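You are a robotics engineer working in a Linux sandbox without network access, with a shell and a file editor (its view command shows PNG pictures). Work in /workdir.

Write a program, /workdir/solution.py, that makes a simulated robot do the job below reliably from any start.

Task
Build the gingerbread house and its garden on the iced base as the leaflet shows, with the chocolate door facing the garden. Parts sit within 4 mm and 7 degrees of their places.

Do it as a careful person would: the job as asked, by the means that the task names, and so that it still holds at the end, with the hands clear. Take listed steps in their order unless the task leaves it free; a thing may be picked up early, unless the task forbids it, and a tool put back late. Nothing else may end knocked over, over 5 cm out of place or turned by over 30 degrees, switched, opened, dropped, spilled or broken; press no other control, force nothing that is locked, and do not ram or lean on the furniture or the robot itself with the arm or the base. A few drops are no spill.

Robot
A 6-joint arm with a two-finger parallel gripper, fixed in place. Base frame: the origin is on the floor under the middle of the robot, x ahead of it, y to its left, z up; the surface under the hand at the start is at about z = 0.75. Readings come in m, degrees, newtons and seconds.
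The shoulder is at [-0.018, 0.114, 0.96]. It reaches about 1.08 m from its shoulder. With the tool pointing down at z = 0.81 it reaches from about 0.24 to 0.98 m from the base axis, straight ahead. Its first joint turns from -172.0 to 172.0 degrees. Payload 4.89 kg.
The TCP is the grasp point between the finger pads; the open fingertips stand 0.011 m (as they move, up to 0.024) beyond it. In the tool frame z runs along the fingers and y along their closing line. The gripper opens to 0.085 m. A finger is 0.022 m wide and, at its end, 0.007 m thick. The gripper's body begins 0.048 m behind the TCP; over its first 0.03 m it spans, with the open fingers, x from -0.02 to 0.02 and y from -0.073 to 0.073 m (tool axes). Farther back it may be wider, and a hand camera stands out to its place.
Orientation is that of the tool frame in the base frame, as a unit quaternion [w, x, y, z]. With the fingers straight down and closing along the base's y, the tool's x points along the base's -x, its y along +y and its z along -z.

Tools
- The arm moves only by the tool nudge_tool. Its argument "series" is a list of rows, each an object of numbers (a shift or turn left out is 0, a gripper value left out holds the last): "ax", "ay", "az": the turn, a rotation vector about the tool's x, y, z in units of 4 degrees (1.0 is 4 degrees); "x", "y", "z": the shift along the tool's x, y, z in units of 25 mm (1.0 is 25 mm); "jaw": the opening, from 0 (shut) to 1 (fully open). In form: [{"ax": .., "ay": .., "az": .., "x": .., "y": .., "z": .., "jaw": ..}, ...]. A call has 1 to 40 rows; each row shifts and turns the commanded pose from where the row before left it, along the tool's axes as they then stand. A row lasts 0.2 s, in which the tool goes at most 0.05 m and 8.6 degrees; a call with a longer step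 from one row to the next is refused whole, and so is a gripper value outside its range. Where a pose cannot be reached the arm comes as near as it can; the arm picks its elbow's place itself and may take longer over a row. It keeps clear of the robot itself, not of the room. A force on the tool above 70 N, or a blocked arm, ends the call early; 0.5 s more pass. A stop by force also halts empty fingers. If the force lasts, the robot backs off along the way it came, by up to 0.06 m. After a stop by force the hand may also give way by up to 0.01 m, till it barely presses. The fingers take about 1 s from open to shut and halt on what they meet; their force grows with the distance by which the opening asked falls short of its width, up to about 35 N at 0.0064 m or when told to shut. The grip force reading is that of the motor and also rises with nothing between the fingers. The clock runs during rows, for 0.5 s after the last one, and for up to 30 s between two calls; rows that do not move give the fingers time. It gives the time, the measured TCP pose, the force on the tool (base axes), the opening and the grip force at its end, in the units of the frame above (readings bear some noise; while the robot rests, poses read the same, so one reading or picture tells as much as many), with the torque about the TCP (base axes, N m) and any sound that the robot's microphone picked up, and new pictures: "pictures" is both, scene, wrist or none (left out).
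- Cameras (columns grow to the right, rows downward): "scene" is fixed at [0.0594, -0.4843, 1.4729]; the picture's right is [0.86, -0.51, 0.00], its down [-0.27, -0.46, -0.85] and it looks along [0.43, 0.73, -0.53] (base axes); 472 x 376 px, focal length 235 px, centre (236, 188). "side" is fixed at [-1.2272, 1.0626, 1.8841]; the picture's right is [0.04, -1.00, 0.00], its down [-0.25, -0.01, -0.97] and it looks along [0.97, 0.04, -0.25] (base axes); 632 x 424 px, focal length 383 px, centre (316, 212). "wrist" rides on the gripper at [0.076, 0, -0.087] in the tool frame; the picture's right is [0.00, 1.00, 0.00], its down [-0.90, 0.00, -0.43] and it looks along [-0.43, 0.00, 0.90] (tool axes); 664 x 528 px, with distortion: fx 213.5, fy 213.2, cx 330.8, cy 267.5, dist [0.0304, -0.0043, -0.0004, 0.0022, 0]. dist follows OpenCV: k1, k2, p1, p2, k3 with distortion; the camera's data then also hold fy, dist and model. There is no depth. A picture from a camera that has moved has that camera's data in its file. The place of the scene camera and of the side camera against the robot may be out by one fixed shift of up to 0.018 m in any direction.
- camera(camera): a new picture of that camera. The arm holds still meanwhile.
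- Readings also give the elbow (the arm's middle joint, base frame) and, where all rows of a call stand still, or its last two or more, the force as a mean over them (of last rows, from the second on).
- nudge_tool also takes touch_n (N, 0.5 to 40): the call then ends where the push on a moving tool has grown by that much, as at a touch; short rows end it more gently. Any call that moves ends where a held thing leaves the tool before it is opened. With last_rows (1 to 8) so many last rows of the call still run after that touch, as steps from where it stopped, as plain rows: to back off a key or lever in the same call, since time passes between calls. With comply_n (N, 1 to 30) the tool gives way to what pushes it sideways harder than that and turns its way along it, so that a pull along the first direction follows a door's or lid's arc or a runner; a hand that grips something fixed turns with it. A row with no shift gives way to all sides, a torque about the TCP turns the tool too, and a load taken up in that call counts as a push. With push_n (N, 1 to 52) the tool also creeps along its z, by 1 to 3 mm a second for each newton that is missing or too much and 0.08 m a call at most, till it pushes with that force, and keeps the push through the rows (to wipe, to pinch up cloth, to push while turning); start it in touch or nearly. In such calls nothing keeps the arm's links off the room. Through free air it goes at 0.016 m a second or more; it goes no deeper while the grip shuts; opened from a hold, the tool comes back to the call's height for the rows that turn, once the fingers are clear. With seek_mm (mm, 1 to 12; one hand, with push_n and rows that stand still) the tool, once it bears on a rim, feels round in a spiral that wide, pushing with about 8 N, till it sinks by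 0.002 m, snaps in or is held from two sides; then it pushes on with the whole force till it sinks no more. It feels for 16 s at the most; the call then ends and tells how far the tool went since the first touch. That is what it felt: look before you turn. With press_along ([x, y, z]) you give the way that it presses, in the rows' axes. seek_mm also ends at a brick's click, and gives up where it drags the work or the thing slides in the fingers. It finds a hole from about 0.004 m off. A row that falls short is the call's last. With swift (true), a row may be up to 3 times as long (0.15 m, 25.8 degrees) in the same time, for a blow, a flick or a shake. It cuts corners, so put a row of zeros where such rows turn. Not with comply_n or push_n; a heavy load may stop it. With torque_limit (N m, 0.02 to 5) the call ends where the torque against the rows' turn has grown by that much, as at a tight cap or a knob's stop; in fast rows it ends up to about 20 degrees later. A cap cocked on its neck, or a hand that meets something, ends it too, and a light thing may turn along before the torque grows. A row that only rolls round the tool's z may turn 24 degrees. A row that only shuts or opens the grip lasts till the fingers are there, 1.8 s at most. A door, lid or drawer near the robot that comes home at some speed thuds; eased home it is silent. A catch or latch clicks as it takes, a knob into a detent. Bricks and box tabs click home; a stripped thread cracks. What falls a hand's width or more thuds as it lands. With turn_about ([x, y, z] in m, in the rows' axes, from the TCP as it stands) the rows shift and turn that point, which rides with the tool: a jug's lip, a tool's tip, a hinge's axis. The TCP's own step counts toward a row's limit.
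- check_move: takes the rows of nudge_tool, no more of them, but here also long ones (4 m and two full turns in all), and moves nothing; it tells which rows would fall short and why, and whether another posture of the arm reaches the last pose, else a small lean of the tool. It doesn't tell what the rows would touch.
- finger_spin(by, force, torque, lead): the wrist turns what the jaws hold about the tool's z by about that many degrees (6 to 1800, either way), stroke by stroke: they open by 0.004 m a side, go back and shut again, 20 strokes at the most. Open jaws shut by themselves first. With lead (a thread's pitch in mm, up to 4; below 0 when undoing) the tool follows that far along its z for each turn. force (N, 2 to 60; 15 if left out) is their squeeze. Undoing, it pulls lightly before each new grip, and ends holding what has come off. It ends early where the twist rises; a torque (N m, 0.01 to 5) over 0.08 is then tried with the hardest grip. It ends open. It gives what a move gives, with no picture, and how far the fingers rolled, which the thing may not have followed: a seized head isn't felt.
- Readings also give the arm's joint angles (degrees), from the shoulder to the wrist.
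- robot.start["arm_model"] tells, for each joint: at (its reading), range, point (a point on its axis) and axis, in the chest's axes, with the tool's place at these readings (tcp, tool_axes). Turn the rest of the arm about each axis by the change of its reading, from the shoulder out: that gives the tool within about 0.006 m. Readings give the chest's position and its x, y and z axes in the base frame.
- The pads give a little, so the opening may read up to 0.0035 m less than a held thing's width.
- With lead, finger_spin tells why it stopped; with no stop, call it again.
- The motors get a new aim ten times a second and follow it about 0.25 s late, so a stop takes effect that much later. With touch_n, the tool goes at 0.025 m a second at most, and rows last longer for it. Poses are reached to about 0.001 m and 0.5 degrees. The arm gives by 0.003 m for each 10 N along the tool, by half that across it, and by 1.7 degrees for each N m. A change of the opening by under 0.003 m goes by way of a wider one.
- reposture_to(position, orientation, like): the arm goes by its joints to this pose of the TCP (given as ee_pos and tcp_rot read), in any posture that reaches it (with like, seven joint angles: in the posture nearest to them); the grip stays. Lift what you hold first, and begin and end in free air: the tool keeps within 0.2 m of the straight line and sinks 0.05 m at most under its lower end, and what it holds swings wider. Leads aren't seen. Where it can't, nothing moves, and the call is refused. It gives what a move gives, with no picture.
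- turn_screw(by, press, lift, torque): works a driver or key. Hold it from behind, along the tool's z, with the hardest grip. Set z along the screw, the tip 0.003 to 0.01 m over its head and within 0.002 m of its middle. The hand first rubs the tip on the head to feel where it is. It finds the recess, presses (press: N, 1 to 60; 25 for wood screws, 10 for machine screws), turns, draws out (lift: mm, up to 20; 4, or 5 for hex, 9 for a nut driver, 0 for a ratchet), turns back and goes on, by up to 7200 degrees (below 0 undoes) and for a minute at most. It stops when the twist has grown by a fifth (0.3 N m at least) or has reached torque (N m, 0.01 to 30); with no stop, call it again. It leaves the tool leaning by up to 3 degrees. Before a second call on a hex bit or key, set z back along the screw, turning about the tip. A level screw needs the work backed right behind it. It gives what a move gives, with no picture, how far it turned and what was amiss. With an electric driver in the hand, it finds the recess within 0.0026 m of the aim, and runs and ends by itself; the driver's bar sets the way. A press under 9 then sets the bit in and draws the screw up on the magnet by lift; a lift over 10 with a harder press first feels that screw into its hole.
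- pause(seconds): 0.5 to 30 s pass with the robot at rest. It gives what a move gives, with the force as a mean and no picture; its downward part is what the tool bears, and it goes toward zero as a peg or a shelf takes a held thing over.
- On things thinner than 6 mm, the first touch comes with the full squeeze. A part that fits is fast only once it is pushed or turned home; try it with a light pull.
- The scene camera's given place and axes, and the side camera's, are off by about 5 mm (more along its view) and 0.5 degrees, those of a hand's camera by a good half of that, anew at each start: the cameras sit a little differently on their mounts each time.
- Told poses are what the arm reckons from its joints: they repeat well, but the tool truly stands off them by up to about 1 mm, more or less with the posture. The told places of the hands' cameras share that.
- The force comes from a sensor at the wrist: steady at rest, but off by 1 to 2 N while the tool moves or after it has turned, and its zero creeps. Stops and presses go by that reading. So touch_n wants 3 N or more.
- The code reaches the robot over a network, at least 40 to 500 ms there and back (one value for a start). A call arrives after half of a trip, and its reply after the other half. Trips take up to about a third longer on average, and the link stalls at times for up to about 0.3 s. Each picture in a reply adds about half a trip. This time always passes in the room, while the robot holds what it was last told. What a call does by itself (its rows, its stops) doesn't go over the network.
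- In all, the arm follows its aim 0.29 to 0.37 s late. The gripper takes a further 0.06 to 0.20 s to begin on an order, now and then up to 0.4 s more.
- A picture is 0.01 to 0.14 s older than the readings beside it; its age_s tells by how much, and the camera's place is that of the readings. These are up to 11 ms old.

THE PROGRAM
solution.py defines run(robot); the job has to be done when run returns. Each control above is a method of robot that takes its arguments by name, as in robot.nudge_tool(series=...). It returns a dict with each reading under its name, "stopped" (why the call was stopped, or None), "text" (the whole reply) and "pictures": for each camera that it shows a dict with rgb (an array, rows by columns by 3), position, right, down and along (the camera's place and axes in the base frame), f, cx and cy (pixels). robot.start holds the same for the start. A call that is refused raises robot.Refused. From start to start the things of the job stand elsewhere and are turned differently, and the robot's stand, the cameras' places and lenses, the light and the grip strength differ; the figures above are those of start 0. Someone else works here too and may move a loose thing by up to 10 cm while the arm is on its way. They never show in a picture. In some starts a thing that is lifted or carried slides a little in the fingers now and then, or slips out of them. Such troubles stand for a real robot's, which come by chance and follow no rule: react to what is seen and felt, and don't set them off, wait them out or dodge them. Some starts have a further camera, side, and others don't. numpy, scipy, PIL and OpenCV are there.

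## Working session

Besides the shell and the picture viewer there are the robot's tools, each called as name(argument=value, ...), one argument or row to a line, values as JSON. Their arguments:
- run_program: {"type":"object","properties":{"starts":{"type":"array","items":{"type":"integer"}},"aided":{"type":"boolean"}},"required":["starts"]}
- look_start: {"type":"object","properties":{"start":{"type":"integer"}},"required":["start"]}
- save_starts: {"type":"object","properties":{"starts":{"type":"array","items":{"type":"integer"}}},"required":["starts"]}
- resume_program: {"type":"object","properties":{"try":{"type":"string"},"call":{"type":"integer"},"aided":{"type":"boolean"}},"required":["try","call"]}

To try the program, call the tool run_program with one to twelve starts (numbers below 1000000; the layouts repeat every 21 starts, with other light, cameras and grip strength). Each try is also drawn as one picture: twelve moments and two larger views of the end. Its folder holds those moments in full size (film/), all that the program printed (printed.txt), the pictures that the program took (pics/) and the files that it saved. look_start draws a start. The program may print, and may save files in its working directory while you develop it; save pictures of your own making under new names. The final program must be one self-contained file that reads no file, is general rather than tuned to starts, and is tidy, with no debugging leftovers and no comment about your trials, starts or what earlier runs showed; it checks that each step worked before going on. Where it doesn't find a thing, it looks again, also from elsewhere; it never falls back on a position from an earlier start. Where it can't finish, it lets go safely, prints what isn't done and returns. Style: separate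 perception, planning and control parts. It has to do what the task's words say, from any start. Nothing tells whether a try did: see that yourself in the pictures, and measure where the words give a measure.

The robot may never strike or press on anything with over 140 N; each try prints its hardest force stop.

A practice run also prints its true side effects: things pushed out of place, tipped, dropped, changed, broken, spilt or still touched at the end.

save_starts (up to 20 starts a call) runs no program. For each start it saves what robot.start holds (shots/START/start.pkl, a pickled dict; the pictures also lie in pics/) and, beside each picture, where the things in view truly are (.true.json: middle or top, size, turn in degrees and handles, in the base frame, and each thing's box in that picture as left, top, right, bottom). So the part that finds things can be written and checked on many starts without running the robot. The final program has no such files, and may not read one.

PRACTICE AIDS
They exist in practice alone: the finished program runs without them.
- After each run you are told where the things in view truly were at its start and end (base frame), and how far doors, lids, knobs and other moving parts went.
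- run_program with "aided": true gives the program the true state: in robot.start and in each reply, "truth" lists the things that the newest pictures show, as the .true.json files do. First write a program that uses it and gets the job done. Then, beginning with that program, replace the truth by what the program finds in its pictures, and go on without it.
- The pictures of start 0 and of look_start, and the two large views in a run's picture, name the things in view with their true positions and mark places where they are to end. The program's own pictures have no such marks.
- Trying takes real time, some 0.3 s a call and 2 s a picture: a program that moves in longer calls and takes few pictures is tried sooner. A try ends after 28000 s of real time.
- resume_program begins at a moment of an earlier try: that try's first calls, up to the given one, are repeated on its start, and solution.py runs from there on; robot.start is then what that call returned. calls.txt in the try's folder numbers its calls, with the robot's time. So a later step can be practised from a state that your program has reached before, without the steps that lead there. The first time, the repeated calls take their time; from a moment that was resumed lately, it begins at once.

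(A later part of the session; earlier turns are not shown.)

```bash
cd /workdir && wc -l src/* && cat src/10_geometry.py src/20_kit.py
```

```text
  253 src/10_geometry.py
  261 src/20_kit.py
  270 src/30_perception.py
  336 src/35_parts.py
  277 src/40_planning.py
   99 src/50_control.py
  378 src/60_job.py
   43 src/90_debug.py
 1917 total
"""Builds the gingerbread house and its garden on the iced base.

Parts: geometry, kit model, perception, planning, control, job.
Poses are 4x4 matrices, lengths are metres and angles degrees.  The kit frame has its origin in the
middle of the iced top, z up, and the garden on its -y side.
"""
from contextlib import suppress
from copy import copy
from dataclasses import dataclass, field, replace
from functools import cached_property, lru_cache
from itertools import pairwise, product

import cv2
import numpy as np
from scipy.ndimage import binary_fill_holes, gaussian_filter1d, maximum_filter1d
from scipy.optimize import least_squares
from scipy.spatial.transform import Rotation

MM = 0.001


# ======================================================================================== geometry

def shift(x=0.0, y=0.0, z=0.0):
    T = np.eye(4)
    T[:3, 3] = x, y, z
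    return T


def turn(x=0.0, y=0.0, z=0.0):
    """The pose that turns by this rotation vector."""
    T = np.eye(4)
    T[:3, :3] = cv2.Rodrigues(np.radians([x, y, z]))[0]
    return T


def step(v):
    """The pose for six numbers: a shift in millimetres and a rotation vector."""
    return shift(*np.multiply(v[:3], MM)) @ turn(*v[3:])


def steps(rows):
    """The poses for many such rows at once."""
    poses = np.tile(np.eye(4), (len(rows), 1, 1))
    poses[:, :3, :3] = Rotation.from_rotvec(rows[:, 3:], degrees=True).as_matrix()
    poses[:, :3, 3] = rows[:, :3] * MM
    return poses


def rotvec(T):
    return Rotation.from_matrix(T[:3, :3]).as_rotvec(degrees=True)


def inv(T):
    return np.linalg.inv(T)


def apply(T, points):
    """The points as one pose, or each of a stack of poses, places them."""
    return np.asarray(points) @ T[..., :3, :3].swapaxes(-1, -2) + (T[:3, 3] if T.ndim == 2 else T[:, None, :3, 3])


def unit(v):
    return v / (np.linalg.norm(v, axis=-1, keepdims=True) + 1e-12)


def wrap(angle, around=0.0):
    return (angle - around + 180.0) % 360.0 - 180.0 + around


def bearing(v):
    return float(np.degrees(np.arctan2(v[1], v[0])))


def swing(a, b):
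    """The shortest turn that takes direction a to direction b."""
    axis = np.cross(a, b) + [1e-9, 0, 0]
    return turn(*axis / np.linalg.norm(axis) * angle_between(a, b))


def angle_between(a, b):
    return float(np.degrees(np.arctan2(np.linalg.norm(np.cross(a, b)), np.dot(a, b))))


def apart(a, b):
    """How far two poses are from each other: distance and angle."""
    return np.linalg.norm(a[:3, 3] - b[:3, 3]), np.linalg.norm(rotvec(inv(a) @ b))


def cross2(a, b):
    return a[..., 0] * b[..., 1] - a[..., 1] * b[..., 0]


def grid(*axes):
    """Every combination of the values, one to a row."""
    return np.stack(np.meshgrid(*axes, indexing="ij"), -1).reshape(-1, len(axes))


def between(a, b, count):
    return a + (b - a) * np.arange(1, count + 1)[:, None] / (count + 1)


class Prism:
    """An outline (x, z) drawn out from y = near to y = far, all in millimetres, set at `frame`."""

    def __init__(self, outline, near, far, frame=np.eye(4)):
        corners = np.array(outline, float) * MM
        if cross2(corners, np.roll(corners, -1, 0)).sum() < 0:
            corners = corners[::-1]
        self.corners, self.sides = corners, np.roll(corners, -1, 0) - corners
        self.near, self.far = near * MM, far * MM
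        self.frame, self.into = frame, inv(frame)
        self.vertices = self.lift(corners, [self.near, self.far])

    def lift(self, flat, depths):
        return apply(self.frame, np.vstack([np.insert(flat, 1, y, axis=1) for y in depths]))

    def covers(self, q):
        """Whether the points (x, z) lie within the outline."""
        a, d = self.corners - q[:, None], self.sides
        straddles = (a[..., 1] > 0) != (a[..., 1] + d[:, 1] > 0)
        return (straddles & (cross2(a, d) * d[:, 1] > 0)).sum(1) % 2 == 1

    def blocks(self, points, eye):
        """Whether the prism lies between each point and the eye."""
        p = apply(self.into, points)
        d = apply(self.into, eye) - p
        t = (np.array([self.near, self.far]) - p[:, 1:2]) / (d[:, 1:2] + 1e-12)
        t0, t1 = np.maximum(t.min(1), 0), np.minimum(t.max(1), 1)
        start, way = (p + t0[:, None] * d)[:, ::2], ((t1 - t0)[:, None] * d)[:, None, ::2]
        a = self.corners - start[:, None]
        det = cross2(way, self.sides) + 1e-18
        s, u = cross2(a, self.sides) / det, cross2(a, way) / det
        return (t1 > t0) & (((s > 0) & (s < 1) & (u >= 0) & (u < 1)).any(1) | self.covers(start))

    def skin(self, spacing=3 * MM):
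        """Points all over the surface."""
        cover = lambda a, b: np.linspace(a, b, int(np.linalg.norm(b - a) / spacing) + 2)
        rim = np.vstack([cover(a, a + side) for a, side in zip(self.corners, self.sides)])
        face = grid(*map(cover, self.corners.min(0), self.corners.max(0)))
        return np.vstack([self.lift(rim, cover(self.near, self.far)),
                          self.lift(face[self.covers(face)], [self.near, self.far])])

    def patches(self, spacing):
        """Patches that cover the surface: their middles, and their normals times their areas."""
        spread = lambda a, b: np.linspace(a, b, 2 * int(np.linalg.norm(b - a) / spacing) + 3)[1::2]
        face = grid(*map(spread, self.corners.min(0), self.corners.max(0)))
        face, area = face[self.covers(face)], cross2(self.corners, self.sides).sum() / 2
        pieces = [(self.lift(face, [y]), [0, side * area, 0]) for y, side in ((self.near, -1), (self.far, 1))]
        pieces += [(self.lift(spread(a, a + (x, z)), spread(self.near, self.far)), np.multiply([z, 0, -x], self.far - self.near))
                   for a, (x, z) in zip(self.corners, self.sides)]
        return np.array([(point, self.frame[:3, :3] @ normal / len(points)) for points, normal in pieces for point in points])

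    @cached_property
    def edges(self):
        """Samples on the edges: points, directions, and the normals of the two faces that meet there."""
        n = len(self.corners)
        normals = np.insert(unit(self.sides[:, ::-1] * [1, -1]), 1, 0, axis=1) @ self.frame[:3, :3].T
        near, far, axis = self.vertices[:n], self.vertices[n:], self.frame[:3, 1]
        rows = []
        for i in range(n):
            for a, b, other, least in ((near[i], near[(i + 1) % n], -axis, 1), (far[i], far[(i + 1) % n], axis, 1),
                                       (near[i], far[i], normals[i - 1], 4)):
                count = max(least, int(np.linalg.norm(b - a) / (3 * MM)))
                rows += [(point, unit(b - a), normals[i], other) for point in between(a, b, count)]
        return np.array(rows).transpose(1, 0, 2)

    def contours(self, eye, grazing):
        """The edge samples that face the eye: points, directions, outward normals, and which are on the rim."""
        points, along, first, second = self.edges
        a, b = ((unit(eye - points) * normal).sum(1) for normal in (first, second))
        rim = (a > 0) != (b > 0)
        keep = rim | ((np.minimum(a, b) > grazing) & ((first * second).sum(1) < 0.85))
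        return points[keep], along[keep], unit(first + second)[keep], rim[keep]


class Capsule:
    """A ball around the origin, drawn out by `length` along -z; it has the methods of a prism."""

    def __init__(self, diameter, length=0):
        self.girth, self.reach = diameter / 2 * MM, np.array([0, 0, -length * MM])
        self.radius = 0.965 * self.girth         # as it looks: the very rim of a round thing does not show
        self.vertices = self.skin(self.girth / 2)

    def blocks(self, points, eye):
        way = unit(eye - points)
        across = lambda v: v - (v * way).sum(1, keepdims=True) * way
        reach = across(self.reach)
        share = np.clip((points * reach).sum(1) / ((reach ** 2).sum(1) + 1e-12), 0, 1)
        offset = points - share[:, None] * self.reach
        return np.linalg.norm(np.where((offset * way).sum(1, keepdims=True) < 0, across(offset), offset), axis=1) < self.radius

    def skin(self, spacing=3 * MM):
        count = int(4 * np.pi * (self.girth / spacing) ** 2)
        z, angle = np.linspace(-1, 1, count), np.arange(count) * np.pi * (3 - np.sqrt(5))
        ball = self.girth * np.c_[np.sqrt(1 - z * z) * np.cos(angle), np.sqrt(1 - z * z) * np.sin(angle), z]
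        return np.vstack([ball + self.reach * share for share in np.linspace(1, 0, int(-self.reach[2] / spacing) + 1)])

    def contours(self, eye, grazing):
        sight = eye - self.reach
        sine = self.radius / np.linalg.norm(sight)
        circle = np.array(ring(0, 0, 2, int(2 * np.pi * self.radius / (1.5 * MM)))) * np.sqrt(1 - sine ** 2)
        out = apply(swing([0, 0, 1], unit(sight)), np.insert(circle, 2, sine, axis=1))
        out = out[out @ self.reach >= 0]
        points, along = self.reach + self.radius * out, unit(np.cross(sight, out))
        axis = between(0, self.reach, int(-self.reach[2] / (1.5 * MM)))
        for side in unit(np.cross(eye, self.reach)) * [[1], [-1]]:
            points, along, out = (np.vstack([rows, more + 0 * axis]) for rows, more in
                                  ((points, axis + self.radius * side), (along, unit(self.reach)), (out, side)))
        return points, along, out, np.ones(len(out), bool)


class Shape:
    """A rigid thing made of prisms and capsules; the `rough` ones are too inexact to give contours."""

    def __init__(self, *exact, rough=()):
        self.exact, self.solids = exact, [*exact, *rough]

    @cached_property
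    def skin(self):
        return np.vstack([solid.skin() for solid in self.solids])

    @cached_property
    def middle(self):
        return shift(*(self.skin.min(0) + self.skin.max(0)) / 2)

    @cached_property
    def size(self):
        return np.ptp(self.skin, axis=0).max()

    def contours(self, eye, grazing=0.2):
        return [np.concatenate(column) for column in zip(*(solid.contours(eye, grazing) for solid in self.exact))]


LYING = np.eye(4)[[0, 2, 1, 3]]      # frame of a prism with outline (x, y), drawn along z
SIDEWAYS = np.eye(4)[[1, 0, 2, 3]]   # frame of a prism with outline (y, z), drawn along x


def mirrored(half):
    return list(half) + [(-x, z) for x, z in reversed(half) if x]


def oblong(x, y, width, length):
    return [(x + i * width / 2, y + j * length / 2) for i, j in ((-1, -1), (1, -1), (1, 1), (-1, 1))]


def ring(x, y, diameter, count=24):
    angles = np.arange(count) * 2 * np.pi / count
    return [(x + diameter / 2 * np.cos(a), y + diameter / 2 * np.sin(a)) for a in angles]


def block(x, y, width, length, bottom, top):
    return Prism(oblong(x, y, width, length), bottom, top, LYING)


# ======================================================================================== the hand

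FULL_OPENING = 0.085
CAMERA_BODY = Shape(Prism([(37, -145), (37, -120), (62, -92), (91, -78), (106, -112)], -18, 18))
WRIST_JOINT, WRIST_LENGTH = Capsule(130).skin(8 * MM), 0.242
DOWN = turn(y=180)


def hand(x, y, z, heading, lean=0.0):
    """A tool pose.  The camera looks toward `heading`; `lean` swings the fingers that way."""
    return shift(x, y, z) @ turn(z=heading) @ turn(y=-lean) @ DOWN


def heading_of(tool):
    return bearing(-(inv(swing([0, 0, -1], tool[:3, 2])) @ tool)[:3, 0])


def withdrawn(tool, distance):
    """The tool pose from which the fingers come to a grip, and to which they leave it."""
    return shift(z=distance) @ tool if abs(tool[2, 1]) < 0.1 else tool @ shift(z=-distance)


def fingertip(opening):
    """How far the fingertips stand beyond the TCP."""
    return np.sqrt(0.0575 ** 2 - (opening / 2 - 0.0057) ** 2) - 0.033


@lru_cache(None)
def gripper(opening):
    """The gripper's shape in the tool frame."""
    h, t = opening / 2 / MM, fingertip(opening) / MM
    knuckle = np.interp(opening, [0, 0.04, 0.085], [55, 61, 62]), np.interp(opening, [0, 0.085], [-63, -87])
    finger = [(h, t), (h + 8, t), (h + 14, t - 22), (h + 15, t - 37), (h, t - 37)]
    joint = [(h, t - 37), (h + 20, t - 37), (h + 32, t - 47), (knuckle[0] + 7, knuckle[1] + 3),
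             (knuckle[0] + 5, knuckle[1] - 7), (20, -90), (7, -78), (h, t - 50)]
    link = [(h + 1, t - 40), (h + 14, t - 40), (20, -78), (7, -78)]
    prisms = [Prism(ring(0, 0, 78, 12), -190, -66, LYING), block(0, 0, 38, 36, -66, -50),
              block(-48, 0, 21, 44, -135, -85)]
    for side in (-1, 1):
        for outline, half in ((finger, 11), (joint, 14), (link, 19.5)):
            prisms.append(Prism([(side * y, z) for y, z in outline], -half, half, SIDEWAYS))
    return Shape(*prisms)


@dataclass(frozen=True)
class Pinch:
    """How the fingers close on a part.  Lengths are in millimetres."""
    width: float         # of the part there
    asked: float         # the opening to ask for; less could crush the part
    snug: float          # the widest opening at which it is held well
    firm: float = 0.0    # the least grip force, in newtons, with which it is

    def opening(self, play):
        return round(min((self.width + play) * MM, FULL_OPENING), 4)


@dataclass(eq=False)
class Grip:
    """A way to hold a part."""
    tool: np.ndarray     # in the part's frame
    pinch: Pinch
    cost: float
    final: bool          # whether the part can be set into its place with it


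def grip_at(frame, pinch, heading, lean=0, aside=0, depth=0, cost=0.0, final=False):
    """The grip from the frame's +z side whose fingertips end `depth` millimetres past its origin."""
    reach = shift(aside * MM, 0, depth * MM - fingertip(pinch.width * MM))
    return Grip(frame @ hand(0, 0, 0, heading, lean) @ reach, pinch, cost, final)


# ======================================================================================= kit model

BASE_HEIGHT = 0.776                      # of the iced top over the floor, roughly
BOARD, TABLE = -18 * MM, -26 * MM        # in the kit frame
SLOT = -11.4 * MM                        # the floor of the base's slots and holes
ROOM_WALL = 0.44                         # its x in the kit frame
PITCH = 38.0                             # of the roof
BALL_RADIUS, STICK = 12 * MM, 50 * MM    # of a cake pop; the stick is counted from the ball's middle

BASE = Shape(block(0, 0, 240, 250, -18, 0))
BASE_SLOTS = [oblong(side * x, y, width, length) for side in (-1, 1)
              for x, y, width, length in ((43, 40, 9.1, 126.6), (86, -50, 21.6, 9.1), (62, -103, 61.6, 9.1))]
BASE_HOLES = [ring(side * 36, -58, 6.8, 8) for side in (-1, 1)]
BASE_PATH = [ring(0, -28 - 24 * k, 15.9, 16) for k in range(4)]
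RACKS = -180, -225, -275, -325, 180, 225, 275, 320
POP_STAND = [(x * MM, -50 * MM, -16 * MM) for x in (220, 280)]
POP_HOLES = [(x * MM, -58 * MM, SLOT) for x in (-36, 36)]
FIXTURES = Shape(block(250, -50, 100, 28, -18, -4),
                 *[block(x, y, 8, 6, -18, -4) for x in (205, 295) for y in (-139, -121)],
                 *[block(x + side * 7, 55, 5, 50, -18, -7) for x in RACKS for side in (-1, 1)])
LEAFLET = Shape(Prism([(158, -26), (250, 245), (420, 245), (420, -26)], -300, 300, SIDEWAYS))

UPRIGHT, POP_LYING = np.eye(4), turn(y=-79)
FLAT, ON_END = [turn(x=90), turn(x=-90)], [turn(y=90), turn(y=-90)]


@dataclass(eq=False)
class Kind:
    """A kind of part.  Lengths are in millimetres."""
    name: str
    shape: Shape
    tint: tuple          # its shares of red and green under white light
    grips: list
    stances: list        # how it can rest on a level surface
    lead_in: float       # the way that it goes into its place
    foot: tuple          # a point that has to meet its place exactly, and so has its mirror image
    leeway: float = 0.6  # by how much the foot may miss and yet go in
    stray: tuple = (4, 2, 0.5, 0.3, 0.3, 1.5)    # how it may be off where it stands: shifts and turns in its own axes
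    slide: tuple = (4, 0.05, 4, 0.05, 5, 0.05)   # how it may move in the fingers, in the tool's axes

    @property
    def feet(self):
        return np.multiply(self.foot, [[1, 1, 1], [-1, -1, 1]]) * MM


def on_slope(down, up):
    """The point of a gable that is `down` its slope from the apex and `up` off that slope."""
    c, s = np.cos(np.radians(PITCH)), np.sin(np.radians(PITCH))
    return down * c + up * s, 101 - down * s + up * c


def plate(name, half_outline, tint, faces, tips, edges, stances=(), **more):
    """A flat biscuit.  It is set into its place by its faces, with the fingertips at one of the heights `tips`, the
    lower the better.  Fallen over, it is taken by its `edges`, each given as a point (x, z), the closing line's angle to z there, and the pinch."""
    shape = Shape(Prism(mirrored(half_outline), -4, 4))
    grips = [grip_at(shift(z=tip * MM), faces, heading, cost=(tip - tips[0]) / 2.5, final=True)
             for tip, heading in grid(tips, (0, 180))]
    for way, depth, heading in grid(np.arange(0, 360, 22.5), (30, 20), (0, 180)):
        frame = shape.middle @ turn(y=way)
        points = apply(inv(frame), shape.skin)
        rim = points[np.abs(points[:, 0]) < 11 * MM, 2].max() / MM
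        grips.append(grip_at(frame, faces, heading, depth=depth - rim, cost=7 - depth / 5))
    for rank, ((x, z), way, pinch) in enumerate(edges):
        for face, side, lean, bite, heading in grid((0, 180), (1, -1)[:1 + bool(x)], (-48, -38, 0, 38, 48), (6.3, 4.8, 3.3), (0, 180)):
            if bite > 4 or not lean:
                frame = turn(z=face) @ shift(side * x * MM, 0, z * MM) @ turn(y=side * way) @ turn(x=90) @ shift(z=(4 - bite) * MM)
                grips.append(grip_at(frame, pinch, heading, lean, -11 * np.sign(lean), cost=1 + rank + 4 * (6.3 - bite)))
    return Kind(name, shape, tint, grips, [UPRIGHT, *stances, *FLAT], **more)


def pop_grips(pinch):
    """Grips on the ball.  They are all a little askew to the stick, because a square one holds poorly.

    A lying pop can only be stood up if it is taken aslant from behind, with its stick on the camera's side."""
    grips = [grip_at(turn(z=heading) @ turn(x=roll), pinch, 0, depth=9, final=True)
             for heading, roll in grid(range(0, 360, 30), (-13, 13))]
    bites = [(0, aside, 9, 0.5 + abs(aside) / 4) for aside in (-6, 0, 6)]
    bites += [(side * lean, -side * aside, depth, cost) for side in (-1, 1) for lean, aside, depth, cost in
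              ((22, 4, 7.5, 0.8), (36, 4, 7.5, 0.6), (44, 4, 7.5, 0), (52, 4, 7.5, 1), (44, 0, 4, 9))]
    stick = between(0, np.array([0, 0, -STICK]), 25)
    for heading, side, (skew, price), (lean, aside, depth, cost) in product(
            (0, 180), (-1, 1), ((12, 0.4), (22, 0), (34, 0.8), (46, 2)), bites):
        grip = grip_at(inv(POP_LYING), pinch, heading + side * skew, lean, aside, depth, cost + price)
        x, y, z = apply(inv(grip.tool), stick).T / MM
        if not ((np.abs(x) < 13) & (np.abs(y) > 7.5) & (z < fingertip(pinch.width * MM) / MM + 2)).any():
            grips.append(replace(grip, final=heading == 180 and grip.tool[2, 2] < -0.64 and depth > 5))
    return grips


GINGER = 0.51, 0.305
STURDY, FRAIL = Pinch(8, 4.5, 8.3, 4), Pinch(8, 7.3, 8.3, 1.6)
WALL = plate("wall", [(61, 0), (62.5, 1.5), (62.5, 73), (49.8, 73), (47.7, 70.5), (47.7, 38), (38.3, 38), (38.3, 70.5), (36.6, 73)],
             GINGER, STURDY, (33, 40, 46, 50, 55), [((x, 36.5), 0, Pinch(73, 66.5, 73, 2.5)) for x in (24, 0, 56)], ON_END,
             lead_in=12, foot=(61, 0, 0))
GABLE = plate("gable", [(36, 0), (38.3, 3), (38.3, 28), (47.7, 28), (47.7, 3), (50, 0), (62.5, 0), (62.5, 52.2),
                        on_slope(53.6, 0), on_slope(53.6, 8), on_slope(52.3, 11.7), on_slope(42.5, 11.7), on_slope(40.4, 8),
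                        on_slope(40.4, 0), (0, 101)],
              GINGER, STURDY, (59, 67, 75), [(on_slope(47, 7.5), 90 + PITCH, Pinch(13.3, 9.5, 13.6, 5))], lead_in=62, foot=(43, 0, 0))
TREE = plate("tree", [(10, 0), (10, 19), (26, 19), (12.3, 41), (19.5, 41), (6.3, 61), (12.7, 61), (0, 82)],
             (0.25, 0.475), FRAIL, (55,),
             [((0, z), 90, Pinch(width, width - 3, width, 1.6)) for z, width in ((41, 39), (61, 25.4), (19, 52))],
             lead_in=12, foot=(10, 0, 0))
FENCE = plate("fence", [(28.5, 0), (30, 1.5), (30, 38.5), (24, 45), (18, 38.5), (18, 28), (14, 28), (14, 38.5), (8, 45),
                        (2, 38.5), (2, 28)],
              (0.445, 0.355), FRAIL, (17, 25),
              [((0, 27), 90, Pinch(60, 56.5, 60, 1.6)), ((0, 14), 90, Pinch(60, 56.5, 60, 1.6)),
               *[((x, 22.5), 0, Pinch(45, 42, 45, 1.6)) for x in (0, 16)]], lead_in=12, foot=(29, 0, 0))
PLATES = WALL, GABLE, TREE, FENCE
ROOF = Kind("roof panel", Shape(block(0, 0, 92, 136, 0, 8), rough=[Prism(ring(0, 0, 22, 12), 8, 28, LYING)]), GINGER,
            [grip_at(shift(z=11 * MM), Pinch(22, 19, 22.6, 3), heading, final=heading % 180 == 90)
             for heading in range(0, 360, 45)],
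            [UPRIGHT], lead_in=11, foot=(0, 43, 0), stray=(4, 4, 0.7, 0.3, 0.3, 3), slide=(3, 0.5, 3, 2, 5, 5))
CANDY = Kind("candy stick", Shape(Prism(ring(0, 0, 12), -65, 65)), (0.6, 0.19),
             [grip_at(shift(y=along * MM), Pinch(12, 10.1, 12.3, 1.5), heading, depth=2.5, cost=abs(along) / 8,
                      final=abs(along) <= 30) for along, heading in grid((0, -15, 15, -30, 30, -55, 55), (90, 270))],
             [UPRIGHT], lead_in=4, foot=(0, 20, -6), stray=(4, 4, 0.7, 0.3, 0.01, 3), slide=(6, 0.2, 3, 0.01, 5, 0.5))
POP = Kind("cake pop", Shape(Capsule(24), Capsule(6, 47)), (0.42, 0.26),
           pop_grips(Pinch(23.2, 21.8, 22.5, 0.35)), [POP_LYING], lead_in=12, foot=(0, 0, -50),
           stray=(1.5, 1.5, 0.6, 2, 2, 0.01), leeway=3)
BALL = replace(POP, shape=Shape(POP.shape.solids[0]))


def stands(pose):
    return angle_between(pose[:3, 2], [0, 0, 1]) < 3


def ready(kind, pose):
    """Whether a part rests so that, once gripped, it is known well enough to go straight to its place."""
    if kind is POP:
        return abs(pose[2, 2] - POP_LYING[2, 2]) < 1e-4 or pose[2, 2] > 0.97
    return kind not in PLATES or stands(pose)


def in_socket(middle, base):
    """The pose of a pop with its ball at `middle` if it stands in its stand or in a hole of the base, else None."""
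    for socket in [*POP_STAND, *apply(base, POP_HOLES)]:
        if np.linalg.norm(middle - socket - [0, 0, STICK]) < 10 * MM:
            return shift(*socket) @ swing([0, 0, 1], middle - socket) @ shift(z=STICK)
    return None


def settled(kind, pose):
    """A pose as seen, evened out by what is known of how such a part rests."""
    if kind is POP and pose[2, 2] < 0.97:
        pose = pose @ turn(z=bearing(pose[2]))
    if kind is CANDY:
        pose = pose @ turn(y=bearing(pose[2, [2, 0]]))
    middle = shift(*(pose @ kind.shape.middle)[:3, 3])
    for stance in kind.stances:
        up = pose[:3, :3] @ stance[2, :3]
        even = middle @ swing(up, [0, 0, 1]) @ inv(middle) @ pose
        gap = min(apply(even, kind.shape.skin)[:, 2].min() - np.array([TABLE, BOARD, 0]), key=abs)
        if angle_between(up, [0, 0, 1]) < 4 and abs(gap) < 1.5 * MM:
            return shift(z=-gap) @ even
    return pose


@dataclass(eq=False)
class Part:
    """A part, where it is thought to be, and the poses on the base in which it would sit right."""
    kind: Kind
    pose: np.ndarray
    seats: list
    missing: bool = False        # then its pose only tells where to look first
    seated: bool = False
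    misses: int = 0              # of its place
    settings: int = 0            # how often it was let go there
    failed: list = field(default_factory=list)   # the grips that did not hold it


def leaflet():
    """The parts in the order of building.  Their first poses only tell where to look for them."""
    def at(x, y, z, yaw=0):
        return shift(x * MM, y * MM, z * MM) @ turn(z=yaw)

    def spun(seat, count=2):
        return [seat @ turn(z=360 * k / count) for k in range(count)]

    racks, sides = iter(at(x, 55, -18, 90) for x in RACKS), (1, -1)
    (eave, height), floor = on_slope(47, 0), SLOT / MM
    return [*[Part(WALL, next(racks), spun(at(43 * side, 40, floor, 90))) for side in sides],
            Part(GABLE, next(racks), [at(0, -3, 0)]), Part(GABLE, next(racks), spun(at(0, 83, 0))),
            *[Part(ROOF, at(x, -110, -18), spun(at(eave * side, 40, height) @ turn(y=PITCH * side)))
              for x, side in zip((-195, -320), sides)],
            Part(CANDY, at(250, -130, -6, 90), spun(at(0, 40, 108.8))),
            *[Part(TREE, next(racks), spun(at(-86 * side, -50, floor))) for side in sides],
            *[Part(POP, at(200, -100, 0), spun(shift(*hole) @ shift(z=STICK), 24), missing=True) for hole in POP_HOLES],
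            *[Part(FENCE, next(racks), spun(at(-62 * side, -103, floor))) for side in sides]]
```

```bash
cd /workdir && cat src/30_perception.py
```

```text
# ====================================================================================== perception

CAMERA_MOUNT = shift(0.076, 0, -0.087) @ turn(y=-25.5) @ turn(z=90)


@dataclass
class Rig:
    """What is calibrated: the kit frame in the robot's frame, the camera on the tool, and its white balance."""
    kit: np.ndarray = field(default_factory=lambda: shift(z=BASE_HEIGHT))
    mount: np.ndarray = field(default_factory=CAMERA_MOUNT.copy)
    gain: np.ndarray = field(default_factory=lambda: np.ones(3))


def reading_pose(reply):
    """The tool's pose in the robot's frame; the wrist camera's axes, where given, are the finer reading."""
    T = shift(*reply["ee_pos"])
    picture = (reply.get("pictures") or {}).get("wrist")
    if picture:
        axes = np.array([picture[k] for k in ("right", "down", "along")]).T
        T[:3, :3] = Rotation.from_matrix(axes).as_matrix() @ CAMERA_MOUNT[:3, :3].T
    else:
        T[:3, :3] = Rotation.from_quat(np.roll(reply["tcp_rot"], -1)).as_matrix()
    return T


class Shot:
    """A wrist picture.  `told` is the tool's pose by the arm's reckoning, `tool` the best estimate of it."""

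    def __init__(self, reply, rig):
        picture = reply["pictures"]["wrist"]
        self.rgb = (np.asarray(picture["rgb"]) * rig.gain).astype(np.float32)
        self.focal = np.array([picture["f"], picture.get("fy", picture["f"])])
        self.centre = np.array([picture["cx"], picture["cy"]])
        self.distortion = np.asarray(picture.get("dist", np.zeros(5)), float)
        self.tool = self.told = inv(rig.kit) @ reading_pose(reply)
        self.mount, self.gripper = rig.mount, gripper(round(reply["width"], 4))

    @property
    def camera(self):
        return self.tool @ self.mount

    @property
    def eye(self):
        return self.camera[:3, 3]

    def past_fingers(self, hiding=Shape()):
        """The same shot, taken as if the gripper hid nothing, or only as much as this shape."""
        bare = copy(self)
        bare.gripper = hiding
        return bare

    def project(self, points, camera=None):
        q = apply(inv(self.camera if camera is None else camera), points)
        depth = np.maximum(q[..., 2], 0.3 * np.abs(q[..., :2]).max(-1) + 1e-6)
        x, y = q[..., 0] / depth, q[..., 1] / depth
        k1, k2, p1, p2, k3 = self.distortion
        r = np.minimum(x * x + y * y, 4.5)
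        gain = 1 + r * (k1 + r * (k2 + r * k3))
        return np.stack([x * gain + 2 * p1 * x * y + p2 * (r + 2 * x * x),
                         y * gain + 2 * p2 * x * y + p1 * (r + 2 * y * y)], -1) * self.focal + self.centre

    def rays(self, pixels):
        """Unit directions of view through the pixels."""
        flat = (np.reshape(pixels, (-1, 1, 2)) - self.centre) / self.focal
        flat = cv2.undistortPoints(flat, np.eye(3), self.distortion)[:, 0]
        return unit(np.c_[flat, np.ones(len(flat))]) @ self.camera[:3, :3].T

    def sample(self, pixels, image=None, smooth=cv2.INTER_LINEAR):
        spots = np.asarray(pixels, np.float32)
        values = cv2.remap(self.rgb if image is None else image, spots.reshape(-1, spots.shape[-2], 2), None, smooth,
                           borderMode=cv2.BORDER_REPLICATE)
        return values.reshape(spots.shape[:-1] + values.shape[2:])

    def framed(self, pixels, margin=5):
        return ((pixels > margin) & (pixels < np.array(self.rgb.shape[1::-1]) - 1 - margin)).all(-1)

    def ground(self, pixels, level):
        """Where the rays through the pixels meet a level plane; far away if they don't."""
        rays = self.rays(pixels)
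        return self.eye + rays * (level - self.eye[2]) / np.minimum(rays[:, 2:], -0.01)

    def mask(self, things=(), margin=3):
        """The pixels that the gripper and the things, given as (shape, pose), may cover."""
        mask = np.zeros(self.rgb.shape[:2], np.uint8)
        for shape, at in [(self.gripper, self.tool), *things]:
            for solid in shape.solids:
                pixels = self.project(apply(at, solid.vertices))
                if self.framed(pixels, -100).any():
                    cv2.fillConvexPoly(mask, cv2.convexHull(np.round(pixels).astype(np.int32)), 1)
        return cv2.dilate(mask, np.ones((2 * margin + 1,) * 2, np.uint8))

    def sees(self, points, things=()):
        """Which points show in the picture, past the gripper and the things."""
        seen = self.framed(self.project(points))
        for shape, at in [(self.gripper, self.tool), *things]:
            local, eye = apply(inv(at), points), apply(inv(at), self.eye)
            for solid in shape.solids:
                if seen.any():
                    seen[seen] = ~solid.blocks(local[seen], eye)
        return seen

    def normals(self, points, along):
        """Pixels of edge samples, and unit normals of the edges in the picture."""
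        pixels = self.project(points)
        tangent = unit(self.project(points + along * 0.1 * MM) - pixels)
        return pixels, tangent[..., ::-1] * [-1, 1]

    def find_edges(self, pixels, normals, reach, rising=False):
        """Where the clearest edge lies along each normal, and how strong it is."""
        steps = np.arange(-reach - 2, reach + 2.01, 0.25)
        line = pixels[:, None] + normals[:, None] * steps[:, None]
        tangent = (normals[:, ::-1] * [1, -1])[:, None]
        profile = np.mean([self.sample(line + k * tangent, smooth=cv2.INTER_CUBIC) for k in (-1, 0, 1)], 0)
        slope = 4 * gaussian_filter1d(profile, 2, axis=1, order=1)
        strength = slope.mean(2) if rising else np.sqrt((slope ** 2).mean(2))
        peaks = (strength[:, 1:-1] >= strength[:, :-2]) & (strength[:, 1:-1] > strength[:, 2:])
        merit = peaks * strength[:, 1:-1] * (np.abs(steps[1:-1]) <= reach) / (1 + (steps[1:-1] / reach) ** 2)
        rows, i = np.arange(len(pixels)), merit.argmax(1) + 1
        a, b, c = (strength[rows, i + k] for k in (-1, 0, 1))
        offset = steps[i] + 0.25 * np.clip((a - c) / (2 * (a - 2 * b + c) - 1e-9), -1, 1)
        return pixels + normals * offset[:, None], np.where(merit.max(1) > 0, b, 0)

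    def top_view(self, level, things=()):
        """The picture laid out on a level plane: the cells' places, their colours, and which are in plain view."""
        axis = np.arange(-0.55, 0.55, CELL)
        x, y = np.meshgrid(axis + self.tool[0, 3], axis + self.tool[1, 3])
        places = np.dstack([x, y, np.full_like(x, level)])
        pixels = self.project(places)
        seen = self.framed(pixels) & (self.sample(pixels, self.mask(things), cv2.INTER_NEAREST) == 0)
        return places, self.sample(pixels), seen


CELL = 2.5 * MM      # of top views


def match_pattern(places, evidence, outlines, half):
    """The level pose at which the outlines best match the evidence of a top view, and the match (0 to 1)."""
    noise = np.random.default_rng(0).normal(0, 0.01, evidence.shape)
    evidence = (cv2.GaussianBlur(evidence, (0, 0), 1.5) + noise).astype(np.float32)
    best = None, 0.0
    for yaw in range(0, 360, 3):
        pattern = np.zeros((2 * half + 1,) * 2, np.float32)
        for outline in outlines:
            corners = np.array(outline) * MM @ turn(z=yaw)[:2, :2].T / CELL + half
            cv2.fillPoly(pattern, [np.round(corners * 16).astype(np.int32)], 1.0, shift=4)
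        match = cv2.matchTemplate(evidence, cv2.GaussianBlur(pattern, (0, 0), 1.5), cv2.TM_CCOEFF_NORMED)
        _, score, _, (column, row) = cv2.minMaxLoc(match)
        if score > best[1]:
            best = shift(*places[row + half, column + half]) @ turn(z=yaw), score
    return best


def hunt(merits, slack, count=1200):
    """The six numbers, each within about its slack, for the move that scores best; by random tries that close in.

    merits(moves, reach) rates moves, the best so far first, by what lies `reach` pixels to either side of edges."""
    random, elite = np.random.default_rng(0), np.zeros((1, 6))
    for scatter, reach in ((1.0, 3.0), (0.4, 2.0), (0.15, 1.5), (0.06, 1.0)):
        tries = np.vstack([elite, random.choice(elite, count) + random.normal(0, scatter, (count, 6)) * slack])
        elite = tries[np.argsort(0.5 * ((tries / slack) ** 2).sum(1) - merits(steps(tries), reach))[:30]]
    return elite[0]


def solve(misfit, start, spread, softness):
    """Robust least squares on pixel misfits, with each unknown held toward zero by its spread."""
    def residuals(v):
        r = misfit(v)
        return np.r_[np.sign(r) * softness * np.sqrt(np.log1p((r / softness) ** 2)), v / spread]

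    return least_squares(residuals, start, x_scale=spread, max_nfev=25).x


# ------------------------------------------------------------------------------------ the iced base

def base_edges():
    """Samples on the edges of the iced top: points, directions, and normals toward the icing."""
    rows = []
    rims = [(o, 0, 1) for o in BASE_SLOTS + BASE_HOLES] + [(o, 0.8, 1) for o in BASE_PATH]
    for outline, height, sign in rims + [(oblong(0, 0, 240.2, 250.2), 0, -1)]:
        corners = np.c_[outline, np.full(len(outline), height)] * MM
        for a, b in zip(corners, np.roll(corners, -1, 0)):
            count, along = max(1, int(np.linalg.norm(b - a) / (4 * MM))), unit(b - a)
            rows += [(point, along, sign * np.cross(along, [0, 0, 1])) for point in between(a, b, count)]
    return np.array(rows).transpose(1, 0, 2)


BASE_EDGES = base_edges()


def match_base(shot, base, reach, things=()):
    """Edge points of the iced top, the pixels where they were found, their normals, and the share of the
    visible ones that were found."""
    points, along, toward_icing = BASE_EDGES
    on_rim = np.abs(points).max(1) > 0.12
    side_shows = ((apply(inv(base), shot.eye) - points) * toward_icing).sum(1) < 0
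    seen = shot.sees(apply(base, points), things) & ~(on_rim & side_shows)
    if seen.sum() < 10:
        return points[:0], np.zeros((0, 2)), np.zeros((0, 2)), 0.0
    placed = apply(base, points[seen])
    pixels, normals = shot.normals(placed, along[seen] @ base[:3, :3].T)
    icing = shot.project(placed + toward_icing[seen] @ base[:3, :3].T * 0.1 * MM) - pixels
    normals *= np.sign((icing * normals).sum(1))[:, None]
    found, strength = shot.find_edges(pixels, normals, reach, rising=True)
    good = strength > 4
    return points[seen][good], found[good], normals[good], good.mean()


def spot_base(shot):
    """A rough pose of the iced base from its pattern of slots, and how well that matched (0 to 1)."""
    places, colours, seen = shot.top_view(0.0)
    grey = colours.min(2)
    around = cv2.morphologyEx(grey, cv2.MORPH_CLOSE, np.ones((9, 9), np.uint8))
    dark = np.clip((around - grey) / (around + 20), 0, 0.4) * seen
    on_white = np.clip(around / np.percentile(around[seen], 98), 0, 1) ** 2
    return match_pattern(places, dark * on_white, BASE_SLOTS + BASE_HOLES + BASE_PATH, 55)


def register(shot, base, reaches=(4, 2, 1.5), slack=1.5, twist=0.15, things=()):
    """The base's pose as this shot shows it near the given one, and the share of its edges that bear it out."""
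    v = np.zeros(6)
    for reach in reaches:
        points, found, normals, share = match_base(shot, base @ step(v), reach, things)
        if len(points) < 30:
            return base, 0.0
        misfit = lambda v: ((shot.project(apply(base @ step(v), points)) - found) * normals).sum(1)
        v = solve(misfit, v, np.array([slack] * 3 + [min(twist, 0.3)] * 2 + [twist]), reach / 4)
    return base @ step(v), share * (np.abs(misfit(v)) < 0.7).mean()


def follow_base(shot, base, things):
    """Like register, but it also finds a base that has been pushed aside."""
    points, _, toward_icing = BASE_EDGES[:, shot.sees(apply(base, BASE_EDGES[0]), things)]

    def merits(moves, reach):
        icing, beside = (shot.sample(shot.project(apply(base @ moves, points + side * toward_icing * reach * MM))).min(-1)
                         for side in (1, -1))
        return np.tanh((icing - beside) / 25).sum(1)

    found = [register(shot, base, things=things)]
    if found[0][1] < 0.85 and len(points) > 30:
        pushed = base @ step(hunt(merits, np.array([22, 22, 0.01, 0.01, 0.01, 4]), 4000))
        found.append(register(shot, pushed, twist=0.5, things=things))
    return max(found, key=lambda entry: entry[1])


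def calibrate(shots, rig):
    """A better rig from several shots of the base, and the share of the base's edges that bear it out."""
    def unpack(v):
        cameras = [shot.tool @ step(v[10 + 6 * i:16 + 6 * i]) @ CAMERA_MOUNT @ step(v[4:10])
                   for i, shot in enumerate(shots)]
        return step([*v[:3], 0, 0, v[3]]), cameras

    def misfit(v):
        base, cameras = unpack(v)
        return np.concatenate([((shot.project(apply(base, points), camera) - found) * normals).sum(1)
                               for shot, camera, (points, found, normals, _) in zip(shots, cameras, matches)])

    own = [register(shot, np.eye(4), (10, 6, 3, 2), 20, 3)[0] for shot in shots]
    matches = [match_base(shot, base, 2) for shot, base in zip(shots, own)]
    if min(len(match[0]) for match in matches) < 30:
        return rig, 0.0
    spread = np.array([50, 50, 20, 10] + [6] * 3 + [0.6] * 3 + ([0.3] * 3 + [0.05] * 3) * len(shots))
    v = solve(misfit, solve(misfit, 0 * spread, spread, 5.0), spread, 0.5)
    share = (np.abs(misfit(v)) < 0.7).mean() * np.mean([match[3] for match in matches])
    spots = grid(np.arange(-100, 101, 20), np.arange(-80, 121, 20), [0]) * MM
    icing = [shot.sample(shot.project(p[shot.sees(p)])) for shot, p in zip(shots, (apply(b, spots) for b in own))]
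    gain = rig.gain * 170 / np.median(np.vstack(icing), 0)
    return Rig(rig.kit @ unpack(v)[0], CAMERA_MOUNT @ step(v[4:10]), gain), share
```

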